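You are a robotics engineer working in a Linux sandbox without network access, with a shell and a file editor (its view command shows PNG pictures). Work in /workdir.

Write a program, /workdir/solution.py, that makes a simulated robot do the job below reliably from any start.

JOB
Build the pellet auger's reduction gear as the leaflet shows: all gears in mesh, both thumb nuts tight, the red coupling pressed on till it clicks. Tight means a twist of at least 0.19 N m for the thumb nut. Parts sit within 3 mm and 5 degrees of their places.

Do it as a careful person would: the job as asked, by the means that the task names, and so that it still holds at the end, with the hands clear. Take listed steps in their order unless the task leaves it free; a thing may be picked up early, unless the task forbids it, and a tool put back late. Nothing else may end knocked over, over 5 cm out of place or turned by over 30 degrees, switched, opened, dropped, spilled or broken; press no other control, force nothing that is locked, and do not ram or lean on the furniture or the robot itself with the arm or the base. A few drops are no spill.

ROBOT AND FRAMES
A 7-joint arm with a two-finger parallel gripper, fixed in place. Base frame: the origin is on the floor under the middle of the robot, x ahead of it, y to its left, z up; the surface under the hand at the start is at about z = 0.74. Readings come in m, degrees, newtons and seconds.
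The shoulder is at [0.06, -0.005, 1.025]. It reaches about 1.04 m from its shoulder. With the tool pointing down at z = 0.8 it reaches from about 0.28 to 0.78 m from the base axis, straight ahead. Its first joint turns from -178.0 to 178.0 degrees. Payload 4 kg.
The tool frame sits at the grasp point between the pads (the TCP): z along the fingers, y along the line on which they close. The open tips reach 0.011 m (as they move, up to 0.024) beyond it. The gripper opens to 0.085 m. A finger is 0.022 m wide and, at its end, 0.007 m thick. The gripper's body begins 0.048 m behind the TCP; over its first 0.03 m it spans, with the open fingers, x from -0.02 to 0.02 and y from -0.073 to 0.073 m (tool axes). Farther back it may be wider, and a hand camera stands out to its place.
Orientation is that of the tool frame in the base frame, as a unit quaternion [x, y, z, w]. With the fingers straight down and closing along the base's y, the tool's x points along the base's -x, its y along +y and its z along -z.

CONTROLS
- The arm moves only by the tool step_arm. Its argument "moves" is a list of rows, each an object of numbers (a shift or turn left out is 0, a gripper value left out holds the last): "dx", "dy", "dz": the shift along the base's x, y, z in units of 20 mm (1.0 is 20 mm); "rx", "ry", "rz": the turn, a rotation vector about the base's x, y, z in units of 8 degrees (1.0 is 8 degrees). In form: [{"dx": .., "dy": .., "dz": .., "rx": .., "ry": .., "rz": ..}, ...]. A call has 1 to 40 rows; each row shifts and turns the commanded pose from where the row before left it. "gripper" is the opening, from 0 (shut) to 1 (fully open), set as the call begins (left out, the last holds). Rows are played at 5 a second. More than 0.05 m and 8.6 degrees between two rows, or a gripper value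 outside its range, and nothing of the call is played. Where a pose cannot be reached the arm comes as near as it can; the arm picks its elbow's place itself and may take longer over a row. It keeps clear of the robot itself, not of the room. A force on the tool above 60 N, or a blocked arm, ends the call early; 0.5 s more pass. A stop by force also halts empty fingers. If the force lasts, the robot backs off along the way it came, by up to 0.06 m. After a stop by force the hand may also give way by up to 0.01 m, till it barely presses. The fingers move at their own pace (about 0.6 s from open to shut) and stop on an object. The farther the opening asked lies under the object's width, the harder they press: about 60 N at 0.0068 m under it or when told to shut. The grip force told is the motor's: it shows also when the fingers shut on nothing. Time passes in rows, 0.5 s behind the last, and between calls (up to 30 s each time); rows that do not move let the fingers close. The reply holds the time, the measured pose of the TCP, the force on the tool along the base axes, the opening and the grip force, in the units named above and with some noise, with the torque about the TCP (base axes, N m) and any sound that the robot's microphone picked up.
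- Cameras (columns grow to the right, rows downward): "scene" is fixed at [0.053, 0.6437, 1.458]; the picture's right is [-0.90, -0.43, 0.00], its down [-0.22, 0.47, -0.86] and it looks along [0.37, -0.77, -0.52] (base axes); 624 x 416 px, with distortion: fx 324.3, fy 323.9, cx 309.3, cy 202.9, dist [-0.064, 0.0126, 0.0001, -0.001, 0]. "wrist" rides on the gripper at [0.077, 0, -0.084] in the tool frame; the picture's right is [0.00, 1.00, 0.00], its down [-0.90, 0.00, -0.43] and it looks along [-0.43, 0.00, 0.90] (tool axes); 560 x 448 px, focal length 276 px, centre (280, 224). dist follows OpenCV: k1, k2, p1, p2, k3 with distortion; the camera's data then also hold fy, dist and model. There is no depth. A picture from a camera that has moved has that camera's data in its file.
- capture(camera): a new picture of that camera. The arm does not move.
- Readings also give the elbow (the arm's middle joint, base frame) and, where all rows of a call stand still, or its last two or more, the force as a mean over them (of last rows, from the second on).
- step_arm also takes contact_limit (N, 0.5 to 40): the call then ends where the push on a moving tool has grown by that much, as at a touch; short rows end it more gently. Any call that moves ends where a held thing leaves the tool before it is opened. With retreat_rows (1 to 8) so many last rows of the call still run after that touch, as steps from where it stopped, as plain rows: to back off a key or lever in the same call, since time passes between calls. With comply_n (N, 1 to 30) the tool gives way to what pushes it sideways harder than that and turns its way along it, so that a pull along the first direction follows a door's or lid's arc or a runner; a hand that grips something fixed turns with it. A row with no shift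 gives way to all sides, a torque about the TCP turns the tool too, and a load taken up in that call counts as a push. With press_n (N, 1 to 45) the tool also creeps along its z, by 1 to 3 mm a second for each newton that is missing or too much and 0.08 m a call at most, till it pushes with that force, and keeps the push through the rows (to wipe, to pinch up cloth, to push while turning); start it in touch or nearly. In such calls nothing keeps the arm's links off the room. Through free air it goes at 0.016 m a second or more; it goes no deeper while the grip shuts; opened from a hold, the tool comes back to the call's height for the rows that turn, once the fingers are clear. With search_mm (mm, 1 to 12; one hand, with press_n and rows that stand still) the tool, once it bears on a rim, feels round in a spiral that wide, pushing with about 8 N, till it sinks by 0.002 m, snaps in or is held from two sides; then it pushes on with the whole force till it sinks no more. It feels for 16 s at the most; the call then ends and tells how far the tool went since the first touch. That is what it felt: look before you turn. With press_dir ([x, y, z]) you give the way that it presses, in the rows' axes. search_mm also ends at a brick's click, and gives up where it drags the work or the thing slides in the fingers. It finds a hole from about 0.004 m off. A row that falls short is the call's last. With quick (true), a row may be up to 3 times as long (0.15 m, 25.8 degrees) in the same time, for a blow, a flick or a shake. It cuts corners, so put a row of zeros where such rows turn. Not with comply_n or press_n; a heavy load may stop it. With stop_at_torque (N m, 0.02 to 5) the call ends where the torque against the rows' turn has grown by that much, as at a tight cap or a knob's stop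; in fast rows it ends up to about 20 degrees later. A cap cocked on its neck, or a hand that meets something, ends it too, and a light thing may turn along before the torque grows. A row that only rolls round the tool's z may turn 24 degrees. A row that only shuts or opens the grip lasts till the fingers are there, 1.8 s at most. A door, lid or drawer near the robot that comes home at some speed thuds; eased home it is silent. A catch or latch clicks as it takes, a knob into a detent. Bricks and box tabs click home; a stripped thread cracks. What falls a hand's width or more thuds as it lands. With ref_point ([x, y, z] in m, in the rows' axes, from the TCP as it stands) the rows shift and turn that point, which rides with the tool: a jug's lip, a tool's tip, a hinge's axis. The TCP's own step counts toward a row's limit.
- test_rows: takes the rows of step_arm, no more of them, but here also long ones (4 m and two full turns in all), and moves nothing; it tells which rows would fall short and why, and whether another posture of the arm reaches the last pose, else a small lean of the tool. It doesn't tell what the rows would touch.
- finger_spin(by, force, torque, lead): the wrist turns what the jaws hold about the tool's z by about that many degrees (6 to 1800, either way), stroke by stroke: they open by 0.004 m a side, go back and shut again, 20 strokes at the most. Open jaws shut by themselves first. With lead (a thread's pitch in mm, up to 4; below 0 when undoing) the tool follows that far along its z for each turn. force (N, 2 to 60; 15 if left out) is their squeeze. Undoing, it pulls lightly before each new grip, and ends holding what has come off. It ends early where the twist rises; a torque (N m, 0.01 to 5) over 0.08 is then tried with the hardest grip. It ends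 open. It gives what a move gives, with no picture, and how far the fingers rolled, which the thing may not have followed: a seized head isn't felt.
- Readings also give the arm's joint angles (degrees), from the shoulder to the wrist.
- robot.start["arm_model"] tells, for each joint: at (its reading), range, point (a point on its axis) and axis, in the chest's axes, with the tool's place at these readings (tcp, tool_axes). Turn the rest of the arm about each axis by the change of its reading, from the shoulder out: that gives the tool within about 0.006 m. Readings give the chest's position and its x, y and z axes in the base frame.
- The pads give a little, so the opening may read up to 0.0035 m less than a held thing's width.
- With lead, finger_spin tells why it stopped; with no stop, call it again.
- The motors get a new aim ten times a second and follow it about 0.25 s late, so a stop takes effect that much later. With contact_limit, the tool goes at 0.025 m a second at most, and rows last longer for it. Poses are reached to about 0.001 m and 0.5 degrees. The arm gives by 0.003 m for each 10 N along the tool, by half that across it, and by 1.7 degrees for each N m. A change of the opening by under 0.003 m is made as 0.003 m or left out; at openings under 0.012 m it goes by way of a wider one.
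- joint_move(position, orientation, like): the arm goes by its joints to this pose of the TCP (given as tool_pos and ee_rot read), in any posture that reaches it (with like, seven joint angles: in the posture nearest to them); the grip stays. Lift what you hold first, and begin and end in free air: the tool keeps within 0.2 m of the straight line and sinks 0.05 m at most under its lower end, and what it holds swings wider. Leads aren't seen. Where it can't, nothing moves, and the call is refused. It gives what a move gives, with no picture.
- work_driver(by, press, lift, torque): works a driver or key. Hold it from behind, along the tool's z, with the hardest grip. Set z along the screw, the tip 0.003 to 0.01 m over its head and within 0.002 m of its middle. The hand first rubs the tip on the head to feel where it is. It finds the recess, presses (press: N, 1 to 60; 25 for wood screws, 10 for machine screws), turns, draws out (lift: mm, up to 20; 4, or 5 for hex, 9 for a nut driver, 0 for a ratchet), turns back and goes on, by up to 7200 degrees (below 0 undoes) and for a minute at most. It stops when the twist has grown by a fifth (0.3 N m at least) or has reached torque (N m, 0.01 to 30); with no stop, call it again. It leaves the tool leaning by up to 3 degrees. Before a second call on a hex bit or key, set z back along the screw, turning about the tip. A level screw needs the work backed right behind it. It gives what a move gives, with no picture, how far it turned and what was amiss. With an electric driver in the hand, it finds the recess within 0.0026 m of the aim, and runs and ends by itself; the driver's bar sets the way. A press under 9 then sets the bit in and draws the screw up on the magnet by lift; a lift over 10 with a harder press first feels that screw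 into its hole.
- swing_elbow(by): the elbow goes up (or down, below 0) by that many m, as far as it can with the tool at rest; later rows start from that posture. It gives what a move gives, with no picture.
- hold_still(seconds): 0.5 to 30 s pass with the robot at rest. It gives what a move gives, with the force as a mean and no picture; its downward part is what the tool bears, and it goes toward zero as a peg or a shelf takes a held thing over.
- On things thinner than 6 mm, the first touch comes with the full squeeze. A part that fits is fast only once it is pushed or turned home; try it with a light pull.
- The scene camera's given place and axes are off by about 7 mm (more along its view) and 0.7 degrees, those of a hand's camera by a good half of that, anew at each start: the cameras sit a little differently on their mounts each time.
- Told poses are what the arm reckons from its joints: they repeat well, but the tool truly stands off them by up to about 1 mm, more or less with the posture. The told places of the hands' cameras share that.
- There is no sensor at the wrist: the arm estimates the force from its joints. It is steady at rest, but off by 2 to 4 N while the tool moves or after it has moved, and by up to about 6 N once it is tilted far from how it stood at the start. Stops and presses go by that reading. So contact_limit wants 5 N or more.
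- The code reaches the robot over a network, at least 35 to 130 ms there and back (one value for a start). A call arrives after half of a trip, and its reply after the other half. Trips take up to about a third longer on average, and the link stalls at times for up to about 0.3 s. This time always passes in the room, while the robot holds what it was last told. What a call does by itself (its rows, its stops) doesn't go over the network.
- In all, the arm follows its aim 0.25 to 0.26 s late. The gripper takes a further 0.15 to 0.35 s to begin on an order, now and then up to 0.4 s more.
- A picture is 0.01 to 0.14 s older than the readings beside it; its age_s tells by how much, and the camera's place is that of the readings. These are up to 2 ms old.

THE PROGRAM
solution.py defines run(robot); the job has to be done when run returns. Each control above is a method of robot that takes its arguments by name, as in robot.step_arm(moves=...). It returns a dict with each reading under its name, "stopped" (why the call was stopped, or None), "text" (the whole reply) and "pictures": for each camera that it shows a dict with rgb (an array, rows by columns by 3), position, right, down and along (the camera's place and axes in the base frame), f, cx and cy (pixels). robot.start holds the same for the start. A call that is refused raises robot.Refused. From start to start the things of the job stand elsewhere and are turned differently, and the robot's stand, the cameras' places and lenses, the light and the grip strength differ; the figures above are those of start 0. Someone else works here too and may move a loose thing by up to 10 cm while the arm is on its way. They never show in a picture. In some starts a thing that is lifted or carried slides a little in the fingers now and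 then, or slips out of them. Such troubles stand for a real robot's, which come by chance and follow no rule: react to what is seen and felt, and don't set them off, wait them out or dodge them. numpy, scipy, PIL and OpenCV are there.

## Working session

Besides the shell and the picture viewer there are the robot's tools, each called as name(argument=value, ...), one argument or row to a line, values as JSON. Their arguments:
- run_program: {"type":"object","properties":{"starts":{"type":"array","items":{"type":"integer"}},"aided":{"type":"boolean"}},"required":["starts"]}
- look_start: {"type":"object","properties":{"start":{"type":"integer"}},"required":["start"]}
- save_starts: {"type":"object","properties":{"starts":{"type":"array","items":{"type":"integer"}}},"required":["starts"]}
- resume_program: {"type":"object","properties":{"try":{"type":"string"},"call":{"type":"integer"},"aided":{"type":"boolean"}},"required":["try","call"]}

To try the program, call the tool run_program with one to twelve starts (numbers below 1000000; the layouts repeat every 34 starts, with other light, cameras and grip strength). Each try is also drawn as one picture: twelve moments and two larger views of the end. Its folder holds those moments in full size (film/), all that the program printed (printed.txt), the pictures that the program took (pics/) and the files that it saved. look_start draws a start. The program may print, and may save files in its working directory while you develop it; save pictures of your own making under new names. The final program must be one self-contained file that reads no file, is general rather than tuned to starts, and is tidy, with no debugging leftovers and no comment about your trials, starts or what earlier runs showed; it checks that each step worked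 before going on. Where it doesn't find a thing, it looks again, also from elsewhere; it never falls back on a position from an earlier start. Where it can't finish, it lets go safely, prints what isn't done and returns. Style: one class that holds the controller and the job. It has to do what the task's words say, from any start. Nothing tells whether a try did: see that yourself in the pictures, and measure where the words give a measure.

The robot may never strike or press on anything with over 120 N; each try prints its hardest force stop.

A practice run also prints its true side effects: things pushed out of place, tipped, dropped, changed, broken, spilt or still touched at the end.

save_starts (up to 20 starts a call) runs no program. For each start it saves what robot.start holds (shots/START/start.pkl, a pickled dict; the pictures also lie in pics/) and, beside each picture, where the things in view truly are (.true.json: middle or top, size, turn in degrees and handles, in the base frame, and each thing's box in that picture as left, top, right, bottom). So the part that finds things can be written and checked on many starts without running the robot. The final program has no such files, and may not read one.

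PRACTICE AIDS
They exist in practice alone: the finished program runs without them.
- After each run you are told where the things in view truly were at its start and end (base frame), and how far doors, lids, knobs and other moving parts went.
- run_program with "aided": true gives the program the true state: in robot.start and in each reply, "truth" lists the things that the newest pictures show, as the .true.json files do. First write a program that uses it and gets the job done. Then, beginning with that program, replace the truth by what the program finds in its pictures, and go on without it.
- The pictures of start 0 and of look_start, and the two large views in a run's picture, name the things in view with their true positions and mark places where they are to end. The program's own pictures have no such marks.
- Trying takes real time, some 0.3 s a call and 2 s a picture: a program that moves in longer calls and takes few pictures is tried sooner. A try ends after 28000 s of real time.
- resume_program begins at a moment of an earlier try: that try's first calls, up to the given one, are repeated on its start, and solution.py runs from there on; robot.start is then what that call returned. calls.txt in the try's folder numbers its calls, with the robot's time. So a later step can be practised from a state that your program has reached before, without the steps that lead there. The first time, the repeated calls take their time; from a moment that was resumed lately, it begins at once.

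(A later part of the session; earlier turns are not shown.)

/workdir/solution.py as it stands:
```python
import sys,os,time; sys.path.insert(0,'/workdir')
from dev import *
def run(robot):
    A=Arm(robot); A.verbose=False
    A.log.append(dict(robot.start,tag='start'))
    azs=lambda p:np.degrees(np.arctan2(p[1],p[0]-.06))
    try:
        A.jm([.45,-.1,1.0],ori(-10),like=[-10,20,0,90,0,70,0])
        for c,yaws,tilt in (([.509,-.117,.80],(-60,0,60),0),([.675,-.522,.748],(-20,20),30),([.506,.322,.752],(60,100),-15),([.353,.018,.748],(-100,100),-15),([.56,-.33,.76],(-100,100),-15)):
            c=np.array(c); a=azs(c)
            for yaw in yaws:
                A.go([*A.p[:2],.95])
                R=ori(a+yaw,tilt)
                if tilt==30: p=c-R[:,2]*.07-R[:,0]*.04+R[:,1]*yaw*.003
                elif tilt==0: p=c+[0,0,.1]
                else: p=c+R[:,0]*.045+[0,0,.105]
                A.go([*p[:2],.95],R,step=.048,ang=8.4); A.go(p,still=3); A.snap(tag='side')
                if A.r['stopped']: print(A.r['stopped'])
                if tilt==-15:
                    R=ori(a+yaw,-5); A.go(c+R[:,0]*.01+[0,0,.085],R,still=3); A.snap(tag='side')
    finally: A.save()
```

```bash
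        for rough in find_slabs('plate', views, area, floors=(TABLE, TABLE + height('board'))):
            plate = fit_plate(rough, nearest_views(views, rough.p, 5), self.known())
            if plate.match > 0.3:
                self.loose.append(plate)

    def find_missing(self, views, area, hints=()):
        if 'plate' in self.missing():
            self.find_plate(views, area)
        self.explain(views)
        wanted = [kind for kind in self.missing() if kind != 'plate']
        self.loose += find_parts(wanted, views, area, self.known(), hints)

    def survey(self, shift=0):
        """Looks over the whole table and finds everything on it anew."""
        whole = patch(WORK_MIDDLE, WORK_HALF, 0.005, self.leaflet)
        first, views = self.base is None, []
        if first:
            views = self.look_round([(0.55, 1.1, 15, (-10, 20, 50))], shift)
            if not self.find_base(views, whole):
                raise Setback('the base is not in sight')
        views += self.look_round(RINGS, bearing_of(self.base.p)[1] + shift)
        self.leaflet, self.floor_plan = find_leaflet(views, whole) or self.leaflet, None
        whole = patch(WORK_MIDDLE, WORK_HALF, 0.005, self.leaflet)
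        if first:
            self.calibrate(views)
        elif not self.check_base(nearest_views(views, self.base.p, 6)):
            self.find_base(views, whole)
        hints, self.fixtures, self.loose = [part for part in self.loose if part.kind != 'plate'], [], []
        self.explain(views)
        for board in find_slabs('board', views, whole, 2):
            refine(board, nearest_views(views, board.p, 8), FLAT, reaches=(8, 6, 4, 3, 2, 1.5, 1))
            self.fixtures += [board] + find_fixtures(board, views)
        for holder in self.fixtures:
            if holder.kind == 'pin holder' and 'pin' in self.missing():
                self.loose += find_pin(holder, views)
        area = patch(WORK_MIDDLE, WORK_HALF, 0.003, self.leaflet)
        area.free &= hull(area, self.known(), self.leaflet, 0.3 if shift else 0.13)
        for place in self.phantoms:
            row, column = cell(area, place)
            area.free[row - 4:row + 5, column - 4:column + 5] = False
        self.find_missing(views, area, hints)

    def calibrate(self, views):
        """Finds how the camera sits on the hand, from views of the base from all sides."""
        out, azimuth = bearing_of(self.base.p)
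        over = SHOULDER * [1, 1, 0] + turn('z', azimuth) @ [min(out - 0.04, 0.62), 0, 0.905]
        views += self.look_from(pose(over, pointing(azimuth + roll, tilt))
                                for roll, tilt in ((100, 0), (50, 20), (-50, -15), (-100, 0)))
        refine(self.base, nearest_views(views, self.base.p, 10), FLAT,
               reaches=(12, 8, 6, 4, 3, 2, 1.5, 1, 1), mount=self.mount)
        for view in views:
            place_view(view, self.mount)

    def inspect(self, part):
        """Looks closely at a part and its neighbours; gives the part as it lies now, or None."""
        centre = middle(part)
        if part.kind == 'plate':
            views = self.look_at(centre, 0.17, ((0, -0.1), (0.05, 0), (0, 0.1)))
            near = [other for other in self.loose if np.linalg.norm(middle(other) - centre) < 0.15]
        else:
            views = self.look_at(centre)
            near = [other for other in self.loose if np.linalg.norm(middle(other) - centre) < 0.06
                    and other.kind != 'plate']
        self.forget(near)
        for holder in self.fixtures:
            if holder.kind == 'pin holder' and any(
                    other.kind == 'pin' and np.linalg.norm(other.p - holder.p) < 0.006 for other in near):
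                self.loose += find_pin(holder, views)
        self.find_missing(views, patch(centre, 0.2 if part.kind == 'plate' else 0.13, 0.002, self.leaflet),
                          [other for other in near if other.kind != 'plate'])
        again = [other for other in self.loose if other.kind == part.kind
                 and np.linalg.norm(middle(other) - centre) < 0.03]
        if not again:
            self.phantoms.append(centre)
        return min(again, key=lambda other: np.linalg.norm(middle(other) - centre), default=None)

    def search_near(self, point):
        """Looks from higher up at everything round a point."""
        point = np.r_[point[:2], TABLE + 0.02]
        views = self.look_at(point, 0.2, ((-0.05, -0.12), (0.06, -0.04), (-0.05, 0.04), (0.06, 0.12)))
        area = patch(point, 0.26, 0.003, self.leaflet)
        if np.linalg.norm(self.base.p - point) < 0.2 and not self.check_base(views):
            self.find_base(views, area)
        self.find_missing(views, area)

    def search(self, kind):
        """Surveys the table from other places till a part shows; it may be under the plate."""
        for shift in (10, -8, 4):
            self.survey(shift)
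            if any(part.kind == kind for part in self.loose):
                return
            self.phantoms = []
            for plate in [part for part in self.loose if part.kind == 'plate']:
                self.uncover(plate)
                if any(part.kind == kind for part in self.loose):
                    return
        raise Setback(f'no {kind} is in sight')

    def choose(self, kind):
        """A part of a kind, looked at closely; one that lies on the base or the plate comes first."""
        for _ in range(6):
            if not any(part.kind == kind for part in self.loose):
                self.search(kind)
            slabs = [self.base] + [part for part in self.loose if part.kind == 'plate']
            part = min((part for part in self.loose if part.kind == kind), key=lambda part: (
                not any(lies_on(part, slab) for slab in slabs), np.linalg.norm(part.p - self.base.p)))
            seen = self.inspect(part)
            if seen:
                return seen
            if kind in self.missing():
                self.search_near(part.p)
        raise Setback(f'no {kind} is where it seemed to be')

    # Picking up and setting down ----------------------------------------------------------------

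    def plan(self, part, goals, skew, fall):
        others = self.ground(0.002, but=part), self.ground(0.006, but=part)
        return plan_carry(part, goals, (self.ground(0.002), others[1]), others, skew, fall)

    def pick(self, part, plan):
        """Takes a part with the planned grip, after a last look from just above it."""
        top = spread(part, skin(part.kind))[:, 2].max()
        hover = max(0.03, top + 0.012 - spread(plan.tool, UP * 0.024)[2])
        self.travel(raised(plan.tool, hover), plan.held.width + ROOM)
        others = [other for other in self.known(but=part) if np.linalg.norm(other.p - part.p) < 0.2]
        seen = refine(thing(part.kind, part.p, part.R), [self.look()], [0.001, 0.001] + [1e-4] * 4, others,
                      reaches=(3, 2, 1.5, 1))
        shift = middle(seen) - middle(part)
        if seen.match < 0.2 or np.linalg.norm(shift) > 0.004:
            raise Setback(f'the {part.kind} is no longer where it was')
        grasp = pose(plan.tool.p + shift, plan.tool.R)
        self.follow([raised(grasp, hover - 0.004)])
        if self.touch(grasp, 0.005, 8) and self.tool.p[2] > grasp.p[2] + 0.0015:
            raise Setback(f'the hand met something on its way to the {part.kind}')
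        self.follow([grasp], still=1)
        lift = self.tool.p[2] - grasp.p[2]
        self.grip(0)
        if abs(self.opening - plan.held.width) > 0.003:
            raise Setback(f'the fingers did not close on the {part.kind}')
        self.forget([part])
        self.held = Record(**{**vars(plan.held), 'p': plan.held.p - grasp.R[2] * lift})
        self.rise(0.02, stride=0.005)
        self.rise(0.025, still=1)
        self.held = fit_held(self.held, self.look(), self.tool)

    def let_go(self):
        """Opens the fingers where they are and takes them straight up."""
        width, self.held = self.opening, None
        self.grip(width + 0.008)

    def set_down(self, goal):
        """Sets the held part down by touch; gives it as it should then lie."""
        self.travel(raised(tool_for(goal, self.held), 0.025))
        self.held = fit_held(self.held, self.look(), self.tool)
        tool = tool_for(goal, self.held)
        self.follow([raised(tool, 0.008)], 0.01)
        self.touch(raised(tool, -0.008), 0.002, 5)
        part = carried(self.tool, self.held)
        self.let_go()
        self.rise(0.02, stride=0.006)
        self.loose.append(part)
        return part

    def set_aside(self, part, avoid=()):
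        """Moves a part to a free spot, as nearly upright as one carry can make it."""
        ground = relief(self.floor_plan, self.known(but=part) + list(avoid), 0.004)
        goals = rest_goals(part, ground, hull(ground, self.known(but=part)[:1] + self.fixtures, self.leaflet, 0))
        plan = self.plan(part, goals, 180, 0.003)
        if plan:
            self.pick(part, plan)
            return self.set_down(plan.goal)
        return None

    def clear(self, parts):
        """Moves parts out of the way; tells whether there were any."""
        for part in parts:
            part = self.inspect(part) if any(part is other for other in self.loose) else None
            if part:
                self.set_aside(part, avoid=[part])
        return bool(parts)

    def uncover(self, plate):
        """Moves the plate off what it may hide, and looks there."""
        self.clear([part for part in self.loose if lies_on(part, plate)])
        self.clear([part for part in self.loose if part.kind == 'plate'])
        self.search_near(plate.p)

    def fetch(self, task):
        """Takes a part for a step, with a grip by which it can be fitted; gives the plan."""
        part = self.choose(task.kind)
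        for _ in range(5):
            slabs = [self.base] + [part] * (task.kind == 'plate')
            if self.clear([other for other in self.loose if other is not part
                           and any(lies_on(other, slab) for slab in slabs)]):
                part = self.choose(task.kind)
                continue
            turns = range(0, 360, 180 if task.kind == 'plate' else 15)
            goals = [Record(p=self.slot(task).p, R=self.base.R @ turn('z', spin), spin=spin, cost=0)
                     for spin in turns]
            plan = self.plan(part, goals, task.skew, task.fall * MM)
            if plan:
                self.pick(part, plan)
                return plan
            moved = self.set_aside(part)
            if not moved:
                self.clear(sorted((other for other in self.loose if other is not part),
                                  key=lambda other: np.linalg.norm(middle(other) - middle(part)))[:1])
            part = (moved and self.inspect(moved)) or self.choose(task.kind)
        raise Setback(f'the {task.kind} cannot be gripped in a way that fits')

    # Fitting ------------------------------------------------------------------------------------

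    def over_slot(self, task, plan, z):
        """The tool's pose with the held part's underside at height z over a step's place."""
        return tool_for(pose(self.slot(task, z).p, self.base.R @ turn('z', plan.goal.spin)), self.held)

    def level(self):
        """The height (mm) of the held part's underside in the base's frame."""
        return (spread(self.tool, self.held.p)[2] - self.base.p[2]) / MM

    def line_up(self, task, plan):
        """Brings the held part just over its place, correcting both by what the camera sees."""
        top = max(task.mouth, 87 if task.kind == 'plate' else 24 if task.kind == 'pinion' else 0)
        self.travel(self.over_slot(task, plan, top + 22))
        for z in (top + 7, top + 3):
            view = self.look()
            self.held = fit_held(self.held, view, self.tool)
            if not self.check_base([view], [carried(self.tool, self.held)]):
                raise Setback('the base is no longer where it was')
            self.follow([self.over_slot(task, plan, z)], 0.008, still=2)

    def feel(self, **options):
        """Presses the held part down lightly, and lets the arm feel for the way in."""
        self.call('step_arm', moves=[{'dz': 0}] * 8, press_n=9, press_dir=[0, 0, -1], **options)

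    def wiggle(self, degrees):
        """Turns the held gear about its own axis, so that its teeth can find their gaps."""
        part = carried(self.aim, self.held)
        self.follow([tool_for(pose(part.p + UP * 0.001, turn('z', degrees) @ part.R), self.held)])

    def lower(self, task, plan):
        """Lowers the held part into its place; tells whether it is far enough in to go on."""
        enough = task.seat + plan.lift / MM + 1.5
        if task.tight or task.kind == 'nut':
            enough = task.mouth - 2
        for remedy in range(6):
            self.touch(raised(self.aim, (task.seat + plan.lift / MM - 1.5 - self.level()) * MM))
            if self.level() < enough:
                return True
            at_mouth = self.level() > task.mouth - 2.5 and (task.kind != 'pinion' or self.level() < 21.5)
            if at_mouth and remedy > 2:
                return False
            if at_mouth and (task.kind != 'plate' or remedy == 1):
                self.feel(search_mm=4)
            elif task.kind in RIMS and remedy != 3:
                self.wiggle((9, -18, 14)[remedy % 3])
            else:
                self.feel(comply_n=2)
            if self.level() < enough and self.force[2] > 4:
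                return True
        return self.level() < task.mouth - 5

    def press_home(self, task, z):
        """Presses a part, now at height z, down with the finger tips; gives its height after."""
        opening = task.shaft * MM + 0.003 if task.shaft else 0
        tips = height(task.kind) + finger_reach(opening)
        axes = min((self.base.R @ pointing(spin, 0) for spin in (0, 180)),
                   key=lambda axes: -np.trace(axes @ self.tool.R.T))
        if angle(self.tool.R[:, 2], -UP) < 2:
            axes = pointing(heading(self.tool.R[:, 0]), 0)
        above = pose(self.slot(task, z + 5).p + UP * tips, axes)
        self.follow([pose([*self.aim.p[:2], max(self.aim.p[2], above.p[2])], self.aim.R)], 0.01)
        self.grip(opening)
        if self.is_at(above, 0.006, 3):
            self.follow([above], still=1)
        else:
            self.travel(above)
        home = self.slot(task).p[2] + tips
        self.touch(pose([*above.p[:2], home - 0.002], axes))
        return task.seat + (self.push(home, HARDEST_PUSH if task.tight else 30) - home) / MM

    def tighten(self, task):
        """Spins the nut that the hand holds on its stud down till it is tight."""
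        lift = self.tool.p[2] - self.level() * MM
        self.held = None
        for _ in range(6):
            self.call('finger_spin', by=1800, force=15, torque=NUT_TORQUE, lead=1.25)
            if 'twist' in self.stopped:
                return (self.tool.p[2] - lift) / MM
        raise Setback('the nut does not come tight')

    def seen_height(self, task):
        """The height at which the camera finds a step's part over its place, or None."""
        self.travel(raised(self.aim, 0.05), max(0.05, self.opening), exact=False)
        views = [self.look()]
        for again in (False, True):
            if again:
                views = self.look_at(middle(self.slot(task)), 0.12)
            self.check_base(views, [self.slot(task)])
            part = find_on_axis(self.slot(task), task.mouth + 2 - task.seat, views, self.assembly())
            z = (part.p - self.base.p)[2] / MM
            if part.match > 0.35 and (again or z < task.seat + 1.8):
                return z
        return None

    def fit_part(self, task):
        """One attempt at a step: fetches the part, puts it in its place and checks that it sits."""
        plan = self.fetch(task)
        for _ in range(3):
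            self.line_up(task, plan)
            if self.lower(task, plan):
                break
            self.rise((task.mouth + 10 - self.level()) * MM, stride=0.005)
        else:
            raise Setback(f'the {task.kind} does not go in')
        if task.kind == 'nut':
            self.tighten(task)
        else:
            self.clicked = False
            if task.tight:
                self.push(self.over_slot(task, plan, task.seat + plan.lift / MM).p[2], 25)
            z = self.level()
            self.let_go()
            if task.tight or task.kind == 'bearing':
                self.press_home(task, z)
        self.confirm(task)

    def confirm(self, task):
        """Checks that a step's part sits in its place; one that stands high is pressed home."""
        for _ in range(2):
            z = self.seen_height(task)
            if z is None:
                raise Setback(f'the {task.kind} is not seen in its place')
            if z < task.seat + 1.8:
                return
            if task.kind != 'nut':
                self.press_home(task, z)
        raise Setback(f'the {task.kind} stands too high')

    def recover(self):
        """Frees the hand after a setback, and looks for what may have fallen or been moved."""
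        place = self.tool.p + self.tool.R[:, 2] * 0.02
        held, self.held = self.held, None
        if held:
            self.follow([], still=3)
        if held and self.opening > 0.004:
            self.held = Record(**{**vars(held), 'width': self.opening})
            self.rise(0.03, stride=0.006)
            part, ground = carried(self.tool, held), self.ground(0.004)
            goals = rest_goals(part, ground, hull(ground, [self.base] + self.fixtures, self.leaflet, 0))
            self.set_down(min(goals, key=lambda goal: goal.cost + strain(tool_for(goal, held))))
        else:
            self.grip(self.opening + 0.008)
            self.rise(0.04)
        if abs(self.joints[2]) > 60 or abs(self.joints[4]) > 120:
            self.unwind(bearing_of(place)[1])
        if self.base:
            self.search_near(place)

    def run(self):
        setbacks = 0
        while self.done < len(STEPS) and setbacks < ATTEMPTS:
            try:
                if setbacks:
                    self.recover()
                if not self.fixtures:
                    self.unwind(0)
                    self.survey(-15 * setbacks)
                self.fit_part(STEPS[self.done])
                self.done, setbacks = self.done + 1, 0
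            except Setback as setback:
                print(f'Step {self.done + 1}: {setback}.')
                setbacks += 1
        self.finish()

    def finish(self):
        """Leaves the hand empty and clear of the work, and says how far the job has come."""
        try:
            if self.held:
                self.touch(raised(self.aim, -0.15), 0.005)
                self.let_go()
            self.rise(0.08)
        except Setback as setback:
            print(f'While clearing the hand: {setback}.')
        left = [task.kind for task in STEPS[self.done:]]
        print(f'Not fitted: {", ".join(left)}.' if left else 'The reduction gear is built.')


def run(robot):
    GearJob(robot).run()
E
cat >> src/find.py <<'E'


def find_pin(holder, views):
    """The pin that stands in a holder, as a list of one or none."""
    near = nearest_views(views, holder.p + UP * 0.04)
    if not near:
        return []
    pin = refine(thing('pin', holder.p), near, [0.001, 0.001, 0.0005, 0.02, 0.02, 0.01], [holder])
    return [pin] if pin.match > 0.3 else []


def find_on_axis(seated, most, views, others):
    """The best fit of a part in its seat or up to most mm straight above it."""
    tries = [refine(thing(seated.kind, seated.p + UP * up * MM, seated.R), views,
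                    [0.0005, 0.0005, 0.001, 0.01, 0.01, 0.003], others, reaches=(2, 1.5, 1))
             for up in np.arange(0, most, 2.5)]
    return max(tries, key=lambda item: item.match - 0.05 * (item.p[2] > seated.p[2] + 0.002))


def lies_on(part, slab):
    """Whether some of a part is over a flat thing."""
    points = (spread(part, skin(part.kind)[::5]) - slab.p) @ slab.R
    over = (abs(points[:, :2]) < half_size(slab.kind)[:2]).all(1) & (points[:, 2] > height(slab.kind) - MM)
    return part is not slab and bool(over.any())
E
cat > src/trace.py <<'E'


# ---- DEV TRACE (not part of the final program) ----
import pickle as _pk, time as _tm, traceback as _tb, resource as _rs
_T = open('trace.txt', 'w'); _V = open('views.pkl', 'wb'); _S = Record(t=0, n=0, depth=0, calls=0, job=None, truth=None)
np.set_printoptions(precision=4, suppress=True, linewidth=200)
def _f(x):
    if isinstance(x, Record):
        if hasattr(x, 'seat'): return f'<{x.kind} {x.x} {x.seat}>'
        if hasattr(x, 'rgb'): return f'v{x.n}'
        if hasattr(x, 'tool'): return f'<plan c{x.cost:.2f} skew{angle(x.held.R[:,2],-UP):.0f} tilt{angle(x.tool.R[:,2],-UP):.0f} held{np.round(x.held.p*1e3,1)} w{x.held.width*1e3:.0f} lift{x.lift*1e3:.1f} q{np.round(posture(x.tool))} goal{x.goal.p} gt{angle(x.goal.R[:,2],UP):.0f} q{np.round(posture(tool_for(x.goal,x.held)))}>'
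        if hasattr(x, 'width'): return f'<held {x.kind} {np.round(x.p*1e3,1)} a{heading(-x.R[[2,0],2]):.1f} m{getattr(x,"match",0):.2f}>'
        if hasattr(x, 'kind'): return f'<{x.kind} {x.p} t{angle(x.R[:,2],UP):.0f}' + (f' y{heading(x.R[:,0]):.1f}' if x.kind in SLABS else '') + ''.join(f' {k[0]}{getattr(x,k):.2f}' for k in ('match', 'quality') if hasattr(x, k)) + '>'
        if hasattr(x, 'p'): return f'<{x.p} y{heading(x.R[:,0]):.0f} t{angle(x.R[:,2],-UP):.0f}>'
        return '<rec>'
    if isinstance(x, (list, tuple)): return '[' + ','.join(map(_f, x[:24])) + ']'
    if isinstance(x, (float, np.floating)): return f'{x:.4g}'
    return str(x)[:200]
def _w(s): _T.write(f'{_S.t:6.1f} ' + ' ' * _S.depth + s + '\n'); _T.flush()
def _state(j): return dict(base=j.base, loose=list(j.loose), fixtures=j.fixtures, leaflet=j.leaflet, done=j.done, held=j.held, mount=j.mount.copy(), tone=j.tone)
def _wrap(name, owner, show=(), quiet=False):
    f = getattr(owner, name) if owner else globals()[name]
    def g(*a, **k):
        c = _tm.process_time(); args = ' '.join(_f(a[i]) for i in show if i < len(a))
        if not quiet: _w(f'{name} {args}'); _S.depth += 1
        try: r = f(*a, **k)
        except Setback as e:
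            if not getattr(e, 'seen', 0): _w(f'!! {e}'); e.seen = 1
            raise
        finally: _S.depth -= not quiet
        c = _tm.process_time() - c
        if quiet or r is not None: _w(f'{name}{" "+args if quiet else ""} -> {_f(r)}' + (f' cpu{c:.1f}' if c > 1 else '') + (f' {_f(_S.job.base)}' if 'base' in name else ''))
        if name in ('survey', 'search_near'): _w(f'loose {_f(_S.job.loose)} missing {_S.job.missing()} mount {_S.job.mount} cpu{c:.1f}')
        return r
    setattr(owner, name, g) if owner else globals().__setitem__(name, g)
for _n, _s in dict(survey=(1,), inspect=(1,), search_near=(1,), search=(1,), pick=(1,), set_down=(1,), set_aside=(1,), line_up=(), lower=(), press_home=(2,), tighten=(), seen_height=(), fit_part=(1,), recover=(), push=(1, 2), unwind=(), uncover=()).items(): _wrap(_n, GearJob, _s)
for _n, _s in dict(plan=(), check_base=(1,), find_base=()).items(): _wrap(_n, GearJob, _s, True)
for _n, _s in dict(find_parts=(0,), fit_held=(1,), find_on_axis=(2,), find_pin=(), fit_plate=()).items(): _wrap(_n, None, _s, True)
_look = GearJob.look
def _look2(j):
    v = _look(j); v.n = _S.n; _S.n += 1
    _pk.dump(dict(n=v.n, t=_S.t, picture=_S.pic, tool=j.tool, opening=j.opening, state=_state(j), truth=_S.truth), _V); _V.flush()
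    _w(f'look v{v.n}'); return v
GearJob.look = _look2
_follow = GearJob.follow
def _follow2(j, poses, *a, **k):
    _S.goal = poses[-1] if len(poses) else None
    try: return _follow(j, poses, *a, **k)
    finally: _S.goal = None
GearJob.follow = _follow2; _S.goal = None
class _Proxy:
    def __init__(s, r): s.r = r; s.start = r.start; s.Refused = r.Refused
    def __getattr__(s, name):
        def g(**k):
            r = getattr(s.r, name)(**k); _S.calls += 1; _S.truth = r.get('truth', _S.truth)
            if name == 'capture': _S.pic = r['pictures']['wrist']; return r
            _S.t = r['time']; p = np.array(r['tool_pos'])
            ex = [l for l in r['text'].split('\n') if not l.startswith(('time', 'tool_pos', 'ee_rot', 'ft_force', 'torque', 'gripper_w', 'finger_f', 'joint ang', 'elbow', 'chest', 'joints allow', 'taken', 'mean force'))]
            o = {a: (len(b) if a == 'moves' else round(b, 2) if isinstance(b, float) else b) for a, b in k.items() if a not in ('position', 'orientation', 'like', 'press_dir')}
            e = ''
            if _S.goal: e = f' e{np.round((p-_S.goal.p)*1e3,1)} {np.degrees(Rotation.from_matrix(Rotation.from_quat(r["ee_rot"]).as_matrix()@_S.goal.R.T).magnitude()):.1f}'
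            h = _S.job and _S.job.held and _S.job.base
            if h: e += ' L%.1f' % ((p + Rotation.from_quat(r['ee_rot']).as_matrix() @ _S.job.held.p - _S.job.base.p)[2] * 1e3)
            _w(f'.{_S.calls} {name[:5]} {str(o)[1:-1].replace(chr(39),"")} p{p}{e} F{np.round(r.get("mean force", r["ft_force"]),1)} w{r["gripper_width"]} q{np.round(r["joint angles"]).astype(int)} {" | ".join(ex)[:230]}')
            return r
        return g
def run(robot):
    _S.job = j = GearJob(_Proxy(robot)); t = _tm.time()
    if DEV_STEPS: STEPS[:] = STEPS[:DEV_STEPS]
    try: j.run()
    except Exception: _w(_tb.format_exc()); print(_tb.format_exc()[-400:])
    print('sim %.0f real %.0f cpu %.0f MB %.0f' % (_S.t, _tm.time() - t, _tm.process_time(), _rs.getrusage(0).ru_maxrss / 1e3))
E
cat > build.sh <<'E'
#!/bin/bash
# build.sh [dev N | final]
cd /workdir; cat src/shapes.py src/fit.py src/find.py src/plan.py src/job.py > gear.py
if [ "$1" = dev ]; then (echo "import os; os.environ['OMP_NUM_THREADS']=os.environ['OPENBLAS_NUM_THREADS']='1'"; cat gear.py src/trace.py; echo "DEV_STEPS=${2:-0}") > solution.py; fi
if [ "$1" = final ]; then cp gear.py solution.py; fi
E
./build.sh; cat > t_plan.py <<'E'
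from dv import *
import sys
items=pickle.load(open('tmp/items.pkl','rb'))
class R: start=dict(tool_pos=[.4,0,1],ee_rot=[0,1,0,0],gripper_width=.085,stopped=None,text='',ft_force=[0,0,0],**{'joint angles':[0]*7})
def show(x): return f'c{x.cost:.2f} skew{angle(x.held.R[:,2],-UP):.0f} tilt{angle(x.tool.R[:,2],-UP):.0f} held{np.round(x.held.p*1e3,1)} w{x.held.width*1e3:.0f} lift{x.lift*1e3:.1f} q{np.round(posture(x.tool))} gt{angle(x.goal.R[:,2],UP):.0f} q{np.round(posture(tool_for(x.goal,x.held)))}'
for s in map(int,sys.argv[1].split(',')):
    V,b,L=views(s,range(1,13)); T=items[s]
    tone=np.median([np.median(tones(v.rgb[:250:4,::4]).reshape(-1,3),0) for v in V],0)
    for v in V: read_view(v,tone)
    j=GearJob(R); j.leaflet=find_leaflet(V,patch([.4,.15],.85,.005)); area=patch([.4,.15],.85,.005,j.leaflet); j.find_base(V,area); j.explain(V)
    for bd in find_slabs('board',V,area,2): refine(bd,nearest_views(V,bd.p,8),FLAT,reaches=(8,6,4,3,2,1.5,1)); j.fixtures+=[bd]+find_fixtures(bd,V)
    for h in j.fixtures:
        if h.kind=='pin holder': j.loose+=find_pin(h,V)
    print('START',s,'pins',[round(p.match,2) for p in j.loose])
    ar=patch([.4,.15],.85,.003,j.leaflet); ar.free&=hull(ar,j.known(),j.leaflet,.13); j.find_missing(V,ar)
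    for k,task in enumerate(STEPS):
        j.done=k; P=[p for p in j.loose if p.kind==task.kind]
        if not P: print('  none',task.kind); continue
        part=P[0]; t0=time.time()
        goals=[Record(p=j.slot(task).p,R=j.base.R@turn('z',sp),spin=sp,cost=0) for sp in range(0,360,180 if task.kind=='plate' else 15)]
        plan=j.plan(part,goals,task.skew,task.fall*MM); tag='direct'
        if not plan:
            g=j.ground(.004,part); goals=rest_goals(part,g,hull(g,[j.base]+j.fixtures,j.leaflet,0)); plan=j.plan(part,goals,180,.003); tag='aside(%d)'%len(goals)
        if len(sys.argv)>2 or not plan or tag!='direct' or plan.cost>1.6: print('  %-12s t%3.0f r%.2f %s'%(part.kind,angle(part.R[:,2],UP),bearing_of(part.p)[0],tag),plan and show(plan),'%.1fs'%(time.time()-t0))
        j.forget([part])
E
export OMP_NUM_THREADS=1; python3 t_plan.py 0 v
```

```text
START 0 pins [0.63, 0.54]
  pin          t  0 r0.39 direct c0.01 skew0 tilt0 held[-0.  -0.  43.5] w8 lift0.0 q[117.   0.  29.   4.] gt0 q[103.   0.  37.   5.] 0.1s
  pin          t  1 r0.58 direct c0.01 skew0 tilt1 held[ 0.   0.  43.5] w8 lift0.0 q[75.  0. 53. -7.] gt0 q[101.   0.  38.   0.] 0.1s
  bearing      t  2 r0.49 direct c1.75 skew0 tilt2 held[-0.   0.  27.1] w26 lift2.0 q[ 95.   1.  43. -61.] gt0 q[104.   0.  35.  40.] 0.1s
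  bearing      t  1 r0.65 direct c1.64 skew0 tilt1 held[ 0.  -0.  27.1] w26 lift2.0 q[56.  0. 63. -4.] gt0 q[99.  0. 38. 26.] 0.1s
  short spacer t  3 r0.49 direct c0.22 skew0 tilt3 held[-0.   0.  25.5] w15 lift2.0 q[ 93.  -2.  44. -20.] gt0 q[101.   0.  37.  15.] 0.1s
  wheel        t  0 r0.30 direct c0.02 skew0 tilt0 held[ 0.  -0.  73.5] w10 lift0.0 q[131.  -1.  27.   1.] gt0 q[103.   0.  42.  -5.] 0.1s
  double gear  t  2 r0.31 direct c0.29 skew0 tilt2 held[ 0.  -0.  35.1] w58 lift0.0 q[129.  -4.  21.   1.] gt0 q[103.   0.  38.  65.] 0.2s
  short spacer t  2 r0.62 direct c0.23 skew0 tilt2 held[-0.  -0.  25.7] w15 lift0.0 q[ 64.   2.  60. -23.] gt0 q[102.   0.  40.  35.] 0.1s
  double gear  t 47 r0.29 aside(672) c1.33 skew50 tilt3 held[15.8 -0.  24.8] w58 lift0.0 q[134.  -0.  19.  -2.] gt15 q[ 40. -24.  94. -40.] 0.3s
  long spacer  t  1 r0.61 direct c0.04 skew0 tilt1 held[-0.   0.  40.4] w18 lift0.0 q[71. -1. 54. -1.] gt0 q[104.  -0.  38.  31.] 0.1s
  long spacer  t  1 r0.63 direct c0.01 skew0 tilt1 held[-0.   0.  40.4] w18 lift0.0 q[63. -0. 59. -0.] gt0 q[94.  0. 43.  5.] 0.1s
  pinion       t  0 r0.57 direct c0.01 skew0 tilt0 held[-0.   0.  70.5] w10 lift0.0 q[76. -0. 56.  5.] gt0 q[98.  0. 44. -4.] 0.1s
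  plate        t  3 r0.30 direct c0.73 skew0 tilt3 held[ 0.   0.  23.8] w46 lift0.0 q[130.   1.  19. -81.] gt0 q[101.   0.  42.  78.] 0.1s
  bearing      t  1 r0.39 direct c0.90 skew0 tilt1 held[ 0.  -0.  25.3] w26 lift3.7 q[116.   0.  29. -14.] gt0 q[102.   0.  42.  -5.] 0.1s
  bearing      t 54 r0.57 direct c2.53 skew0 tilt54 held[-1.8 -0.  26.4] w26 lift2.7 q[110.  81. -50. -17.] gt0 q[97.  0. 45. -4.] 0.0s
  nut          t  5 r0.29 direct c0.30 skew0 tilt5 held[ 0.   0.  32.1] w25 lift0.0 q[130.  -8.  22.   5.] gt0 q[102.  -0.  44.   1.] 0.1s
  nut          t176 r0.80 aside(672) None 0.6s
  coupling     t  0 r0.55 direct c0.01 skew0 tilt0 held[-0.  -0.  25.1] w25 lift0.0 q[83.  0. 46.  9.] gt0 q[102.   0.  44.  -5.] 0.1s
```

```bash
cd /workdir && wc -l src/*.py && cat build.sh && cat src/shapes.py
```

```text
  438 src/find.py
  171 src/fit.py
  644 src/job.py
  235 src/plan.py
  317 src/shapes.py
   72 src/trace.py
 1877 total
#!/bin/bash
# build.sh [dev N | final]
cd /workdir; cat src/shapes.py src/fit.py src/find.py src/plan.py src/job.py > gear.py
if [ "$1" = dev ]; then (echo "import os; os.environ['OMP_NUM_THREADS']=os.environ['OPENBLAS_NUM_THREADS']='1'"; cat gear.py src/trace.py; echo "DEV_STEPS=${2:-0}") > solution.py; fi
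if [ "$1" = final ]; then cp gear.py solution.py; fi
"""Builds the pellet auger's reduction gear with a wrist camera and a two-finger gripper."""
from functools import lru_cache
from itertools import product
from operator import itemgetter
from types import SimpleNamespace as Record

import cv2
import numpy as np
from scipy import ndimage
from scipy.spatial.transform import Rotation

MM = 0.001
UP = np.array([0.0, 0.0, 1.0])
TABLE = 0.740
CORNERS = np.array(list(product((-1, 1), repeat=3)))
FIRST = itemgetter(0)

# ------------------------------------------------------------------------------------------------
# Shapes. Sizes are in mm; z runs up from the underside of a thing as it sits when fitted.
# ------------------------------------------------------------------------------------------------

# Round things: a first point (r, z), then (r, z, material of the stretch that ends there).
PROFILES = {
    'bearing': [(5.2, 0), (7.6, 0, 'steel'), (10.5, 0, 'black'), (12.8, 0, 'steel'),
                (12.8, 8, 'steel'), (10.5, 8, 'steel'), (7.6, 8, 'black'), (5.2, 8, 'steel'),
                (5.2, 0, 'bore')],
    'pin': [(0, 0), (4, 0, 'steel'), (4, 57, 'steel'), (0, 57, 'steel')],
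    'short spacer': [(4.3, 0), (7.4, 0, 'brass'), (7.4, 13, 'brass'), (4.3, 13, 'brass'),
                     (4.3, 0, 'bore')],
    'long spacer': [(4.5, 0), (8.8, 0, 'black'), (8.8, 41, 'black'), (4.5, 41, 'black'),
                    (4.5, 0, 'bore')],
    'wheel': [(0, 0), (4.85, 0, 'steel'), (4.85, 9, 'steel'), (27, 9, 'brass'),
              (27, 19.5, 'brass'), (6.75, 19.5, 'brass'), (6.75, 44, 'steel'),
              (4.85, 44, 'steel'), (4.85, 76.5, 'steel'), (0, 76.5, 'steel')],
    'double gear': [(4.2, 0), (11.2, 0, 'nylon'), (11.2, 14.5, 'nylon'), (27, 14.5, 'nylon'),
                    (27, 25.5, 'nylon'), (7.2, 25.5, 'nylon'), (7.2, 27, 'nylon'),
                    (4.2, 27, 'nylon'), (4.2, 0, 'bore')],
    'pinion': [(0, 0), (4.85, 0, 'steel'), (4.85, 7.5, 'steel'), (7, 7.5, 'steel'),
               (7, 31, 'steel'), (11.2, 31, 'black'), (11.2, 45, 'black'), (4.85, 45, 'black'),
               (4.85, 70, 'steel'), (0, 70, 'steel')],
    'nut': [(4.3, 0), (7.4, 0, 'brass'), (7.4, 7, 'brass'), (12.4, 7, 'brass'),
            (12.4, 17, 'brass'), (4.3, 17, 'brass'), (4.3, 0, 'bore')],
    'coupling': [(0, 16), (5.2, 16, 'bore'), (5.2, 0, 'bore'), (12.4, 0, 'red'), (12.4, 15, 'red'),
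                 (12.4, 20, 'black'), (12.4, 24, 'red'), (0, 24, 'red')],
    'stud': [(0, 0), (4, 0, 'steel'), (4, 63, 'steel'), (0, 63, 'steel')],
    'pin holder': [(4.3, 0), (11, 0, 'wood'), (11, 14, 'wood'), (4.3, 14, 'wood'),
                   (4.3, 0, 'bore')],
    'shaft holder': [(5, 0), (12, 0, 'wood'), (12, 11, 'wood'), (5, 11, 'wood'), (5, 0, 'bore')],
    'peg': [(0, 0), (3.2, 0, 'wood'), (3.2, 10, 'wood'), (0, 10, 'wood')],
}
# Toothed rims, by the radius that stands for them in a profile: teeth, root and tip radius.
TEETH = {27: (27, 24.5, 29), 11.2: (11, 8.5, 13)}
# The rim of each gear whose teeth are fitted: its radius, and the heights of its two faces.
RIMS = {'wheel': (27, 9, 19.5), 'double gear': (27, 14.5, 25.5), 'pinion': (11.2, 31, 45)}
# Flat things: half length, half width, height, corner radius, material, holes as (x, r, z).
SLABS = {
    'base': (132, 40, 16, 9, 'green', [(x, r, z) for s in (-1, 1) for x, r, z in (
        (s * 57.5, 13.4, 16), (s * 19.2, 4.3, 16))]),
    'plate': (125, 23, 10, 7, 'steel', [(x, r, z) for s in (-1, 1) for x, r, z in (
        (s * 57.5, 13.3, 10), (s * 57.5, 7.3, 5), (s * 19.2, 4.3, 10), (s * 111, 4.75, 10))]),
    'label': (18, 9, 0.2, 1, 'red', []),
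    'board': (115, 140, 12, 0, 'board', []),
    'sheet': (225, 165, 1, 0, 'print', []),
}


def unit(v):
    return v / (np.linalg.norm(v, axis=-1, keepdims=True) + 1e-12)


def turn(axis, degrees):
    """The matrix of a turn about the x, y or z axis."""
    i, j = {'x': (1, 2), 'y': (2, 0), 'z': (0, 1)}[axis]
    c, s, matrix = np.cos(np.radians(degrees)), np.sin(np.radians(degrees)), np.eye(3)
    matrix[i, i], matrix[i, j], matrix[j, i], matrix[j, j] = c, -s, s, c
    return matrix


def heading(v):
    return np.degrees(np.arctan2(v[1], v[0]))


def angle(a, b):
    return np.degrees(np.arccos(np.clip(unit(a) @ unit(b), -1, 1)))


def thing(kind, place, axes=np.eye(3)):
    """A thing whose underside's middle is at place; the third of its axes is its own up."""
    return Record(kind=kind, p=np.array(place, float), R=np.array(axes, float))


def local(item, x, y, z):
    """The point of a thing at x, y, z mm in its own frame."""
    return item.p + item.R @ np.array([x, y, z]) * MM


@lru_cache(None)
def stretches(kind):
    """Rows r0, z0, r1, z1 (m) of a round thing's profile."""
    corners = np.array([point[:2] for point in PROFILES[kind]], float) * MM
    return np.hstack([corners[:-1], corners[1:]])


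@lru_cache(None)
def height(kind):
    return SLABS[kind][2] * MM if kind in SLABS else stretches(kind)[:, 1::2].max()


@lru_cache(None)
def half_size(kind):
    """Half the sides (m) of the box round a thing."""
    if kind in SLABS:
        return np.array([SLABS[kind][0] * MM, SLABS[kind][1] * MM, height(kind) / 2])
    radius = TEETH[RIMS[kind][0]][2] * MM if kind in RIMS else stretches(kind)[:, 0].max()
    return np.array([radius, radius, height(kind) / 2])


def middle(item):
    return item.p + item.R[:, 2] * height(item.kind) / 2


def enter_box(half, origins, rays):
    """The length at which rays enter a box round the origin, and the axis that they cross."""
    rays = np.where(abs(rays) < 1e-9, 1e-9, rays)
    a, b = (-half - origins) / rays, (half - origins) / rays
    near, far = np.minimum(a, b), np.maximum(a, b).min(1)
    length = near.max(1)
    return np.where((length < far) & (length > 0), length, np.inf), near.argmax(1)


def cast(kind, eye, rays):
    """Where rays, in a thing's own frame, first meet it: their length, the stretch, its normal."""
    if kind in SLABS:
        length, axis = enter_box(half_size(kind), eye - UP * height(kind) / 2, rays)
        return length, 0 * axis, -np.eye(3)[axis] * np.sign(rays)
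    r0, z0, r1, z1 = stretches(kind).T[:, :, None]
    (ox, oy, oz), (dx, dy, dz) = eye, rays.T
    a, b, c = dx * dx + dy * dy + 1e-12, ox * dx + oy * dy, ox * ox + oy * oy
    with np.errstate(invalid='ignore', divide='ignore'):
        flat = (z0 - oz) / dz
        rr = c + flat * (2 * b + a * flat)
        on_face = (z0 == z1) & (rr >= np.minimum(r0, r1) ** 2) & (rr <= np.maximum(r0, r1) ** 2)
        wall = (-b - np.sign(z1 - z0) * np.sqrt(b * b - a * (c - r0 * r0))) / a
        z = oz + wall * dz
        on_wall = (z0 != z1) & (z >= np.minimum(z0, z1)) & (z <= np.maximum(z0, z1))
    lengths = np.where(on_face, flat, np.where(on_wall, wall, np.inf))
    lengths[lengths <= 0] = np.inf
    length, stretch = lengths.min(0), lengths.argmin(0)
    outward = unit((eye + rays * np.minimum(length, 9)[:, None]) * [1, 1, 0])
    return length, stretch, outward * np.sign(z1 - z0)[stretch] + UP * np.sign(r0 - r1)[stretch]


def circle(r, z, step, x=0.0):
    around = np.linspace(0, 2 * np.pi, max(8, int(2 * np.pi * r / step)), endpoint=False)
    c, s, zero = np.cos(around), np.sin(around), 0 * around
    return np.c_[x + r * c, r * s, z + zero, -s, c, zero]


def line(a, b, step):
    a, b = np.array(a, float), np.array(b, float)
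    count = max(1, int(round(np.linalg.norm(b - a) / step)))
    share = (np.arange(count)[:, None] + 0.5) / count
    return np.c_[a + share * (b - a), np.tile(unit(b - a), (count, 1))]


@lru_cache(None)
def creases(kind, step):
    """Points and directions (rows of six, m) along the edges that are fixed on a thing."""
    if kind in SLABS:
        x, y, z, corner, _, holes = SLABS[kind]
        rows = [line((corner - x, side, z), (x - corner, side, z), 2 * step) for side in (-y, y)]
        rows += [line((end, corner - y, z), (end, y - corner, z), 2 * step) for end in (-x, x)]
        rows += [circle(r, level, step, place) for place, r, level in holes]
    else:
        corners = sorted({point[:2] for point in PROFILES[kind] if point[0] > 0})
        rows = [circle(r, z, step) for r, z in corners if r not in TEETH]
    return np.vstack(rows) * [MM, MM, MM, 1, 1, 1]


@lru_cache(None)
def flanks(kind, z):
    """Rows like creases along the flanks of a gear's teeth, on its face at height z."""
    count, root, tip = TEETH[RIMS[kind][0]]
    tooth = np.vstack([line((root + 0.4, side * 2.0, z), (tip - 0.4, side * 0.7, z), 1.8)
                       for side in (-1, 1)]).reshape(-1, 3)
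    rows = np.vstack([tooth @ turn('z', 360 * k / count).T for k in range(count)])
    return rows.reshape(-1, 6) * [MM, MM, MM, 1, 1, 1]


def outline(kind, eye, step, teeth=True):
    """The edges of a thing that an eye (in the thing's frame) sees, as rows like creases."""
    rows = [creases(kind, step)]
    if kind in SLABS:
        return rows[0]
    away, distance = np.hypot(*eye[:2]), np.linalg.norm(eye)
    for r, z0, r1, z1 in stretches(kind):
        if z1 > z0 and away > 2 * r:
            r += MM * (round(r / MM, 2) in TEETH)
            for around in np.arctan2(eye[1], eye[0]) + np.arccos(r / away) * np.array([-1, 1]):
                x, y = r * np.cos(around), r * np.sin(around)
                rows.append(line((x, y, z0), (x, y, z1), step * MM * distance / away))
    if teeth and kind in RIMS:
        rows.append(flanks(kind, RIMS[kind][1 + int(eye[2] > RIMS[kind][1] * MM)]))
    rows = np.vstack(rows)
    return rows[cast(kind, eye, rows[:, :3] - eye)[0] > 1 - 0.6 * MM / distance]


def pieces_of(item):
    """A thing, and for the base its label and two studs as well."""
    fixed = (('label', -110, -27.5), ('stud', -111, 0), ('stud', 111, 0)) * (item.kind == 'base')
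    return [item] + [thing(kind, local(item, x, y, 16), item.R) for kind, x, y in fixed]


def hidden(points, eye, items):
    """Which points have one of the things between them and the eye."""
    out = np.zeros(len(points), bool)
    for item in items:
        length = cast(item.kind, (eye - item.p) @ item.R, (points - eye) @ item.R)[0]
        out |= length < 1 - MM / np.linalg.norm(points - eye, axis=1)
    return out


def box_skin(low, high, step):
    """Points on the faces of a box."""
    grid = np.stack(np.meshgrid(*[np.linspace(a, b, int(np.ceil((b - a) / step)) + 1)
                                  for a, b in zip(low, high)]), -1).reshape(-1, 3)
    return grid[((grid == low) | (grid == high)).any(1)]


@lru_cache(None)
def skin(kind):
    """Points all over a thing, in its own frame; a toothed rim counts as full."""
    if kind in SLABS:
        return box_skin(half_size(kind) * [-1, -1, 0], half_size(kind) * [1, 1, 2], 2 * MM)
    corners = [(TEETH[r][2] if r in TEETH else r, z) for r, z, *_ in PROFILES[kind]]
    rings = [np.linspace(a, b, int(np.hypot(*np.subtract(a, b)) / 2) + 2)
             for a, b in zip(corners, corners[1:])]
    return np.vstack([circle(r, z, 2)[:, :3] for r, z in np.vstack(rings)]) * MM


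def spread(item, points):
    """Points of a thing's or the tool's own frame, in the frame that it stands in."""
    return item.p + points @ item.R.T


def patch(centre, half, step, leaflet=None):
    """A square piece of the ground plan in cells, rows along y.

    free tells where things may stand: not on the robot's stand, nor in or behind the leaflet.
    top is the height of the table and the leaflet.
    """
    corner, cells = np.array(centre[:2]) - half, int(2 * half / step) + 1
    places = (corner + np.indices((cells, cells)).T * step).astype('f4')
    free, top = np.linalg.norm(places, axis=2) > 0.22, np.full((cells, cells), TABLE, 'f4')
    if leaflet:
        along, back = np.moveaxis((places - leaflet.p[:2]) @ leaflet.R[:2, :2], 2, 0)
        aside = abs(along) - leaflet.length / 2
        free &= (back < -0.004) | (aside > 0.01 + back / 2)
        top += (aside < 0.012) * np.clip((back + 0.008) * 1.7, 0, 0.275)
    return Record(corner=corner, step=step, cells=cells, free=free, top=top)


def cell(area, points):
    """The rows and columns of an area's cells that points lie over."""
    index = np.clip((points[..., :2] - area.corner) / area.step + 0.5, 0, area.cells - 1).astype(int)
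    return index[..., 1], index[..., 0]


def relief(area, items, margin):
    """An area with things standing on it.

    top holds their heights, spread sideways by a margin; floor those of the table and boards.
    """
    top, floor = area.top.copy(), np.full_like(area.top, TABLE)
    for piece in [piece for item in items for piece in pieces_of(item)]:
        points = spread(piece, skin(piece.kind))
        np.maximum.at(top, cell(area, points), points[:, 2].astype('f4'))
        if piece.kind == 'board':
            corners = spread(piece, CORNERS * (half_size('board') - 0.003))
            corners = cv2.convexHull(np.c_[cell(area, corners)[::-1]].astype('i4'))
            cv2.fillConvexPoly(floor, corners, piece.p[2] + height('board'))
    wide = 2 * round(margin / area.step) + 1
    return Record(**{**vars(area), 'top': cv2.dilate(top, np.ones((wide, wide))), 'floor': floor})


def clash(ground, points):
    """How far points would have to rise to be clear of a relief; below 0 if they are."""
    return float((ground.top[cell(ground, points)] - points[:, 2]).max())


def hull(area, items, leaflet, margin):
    """The cells of an area that lie among things and the leaflet's foot, or within a margin."""
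    points = [spread(item, CORNERS * half_size(item.kind)) for item in items]
    if leaflet:
        points.append(spread(leaflet, CORNERS * [leaflet.length / 2, 0, 0]))
    points = (np.vstack(points)[:, :2] - area.corner) / area.step
    outside = np.ones(area.free.shape, 'u1')
    cv2.fillConvexPoly(outside, cv2.convexHull(points.round().astype('i4')), 0)
    return cv2.distanceTransform(outside, cv2.DIST_L2, 5) <= margin / area.step


def finger_reach(opening):
    """How far the finger tips stand beyond the tool's centre point."""
    return np.sqrt(0.0575 ** 2 - (opening / 2 - 0.0057) ** 2) - 0.033


def hand_boxes(opening):
    """The hand as boxes in the tool frame: rows of the lowest, then the highest corner."""
    y, z = opening / 2 / MM, finger_reach(opening) / MM
    finger = [(11, y, y + 7, z - 40, z), (8.5, y + 7, y + 13, z - 50, z - 9),
              (13.5, y + 5, y + 32, z - 60, z - 45), (19.5, y / 2, y + 12, -66, z - 47),
              (14, 20, 58 + y * 0.36, -80, z - 55)]
    rows = [(-x, min(s * y0, s * y1), z0, x, max(s * y0, s * y1), z1)
            for x, y0, y1, z0, z1 in finger for s in (-1, 1)]
    rows += [(-38, -45, -150, 38, 45, -62), (30, -46, -125, 98, 46, -74),
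             (-47, -47, -330, 47, 47, -150)]
    return np.array(rows) * MM
```

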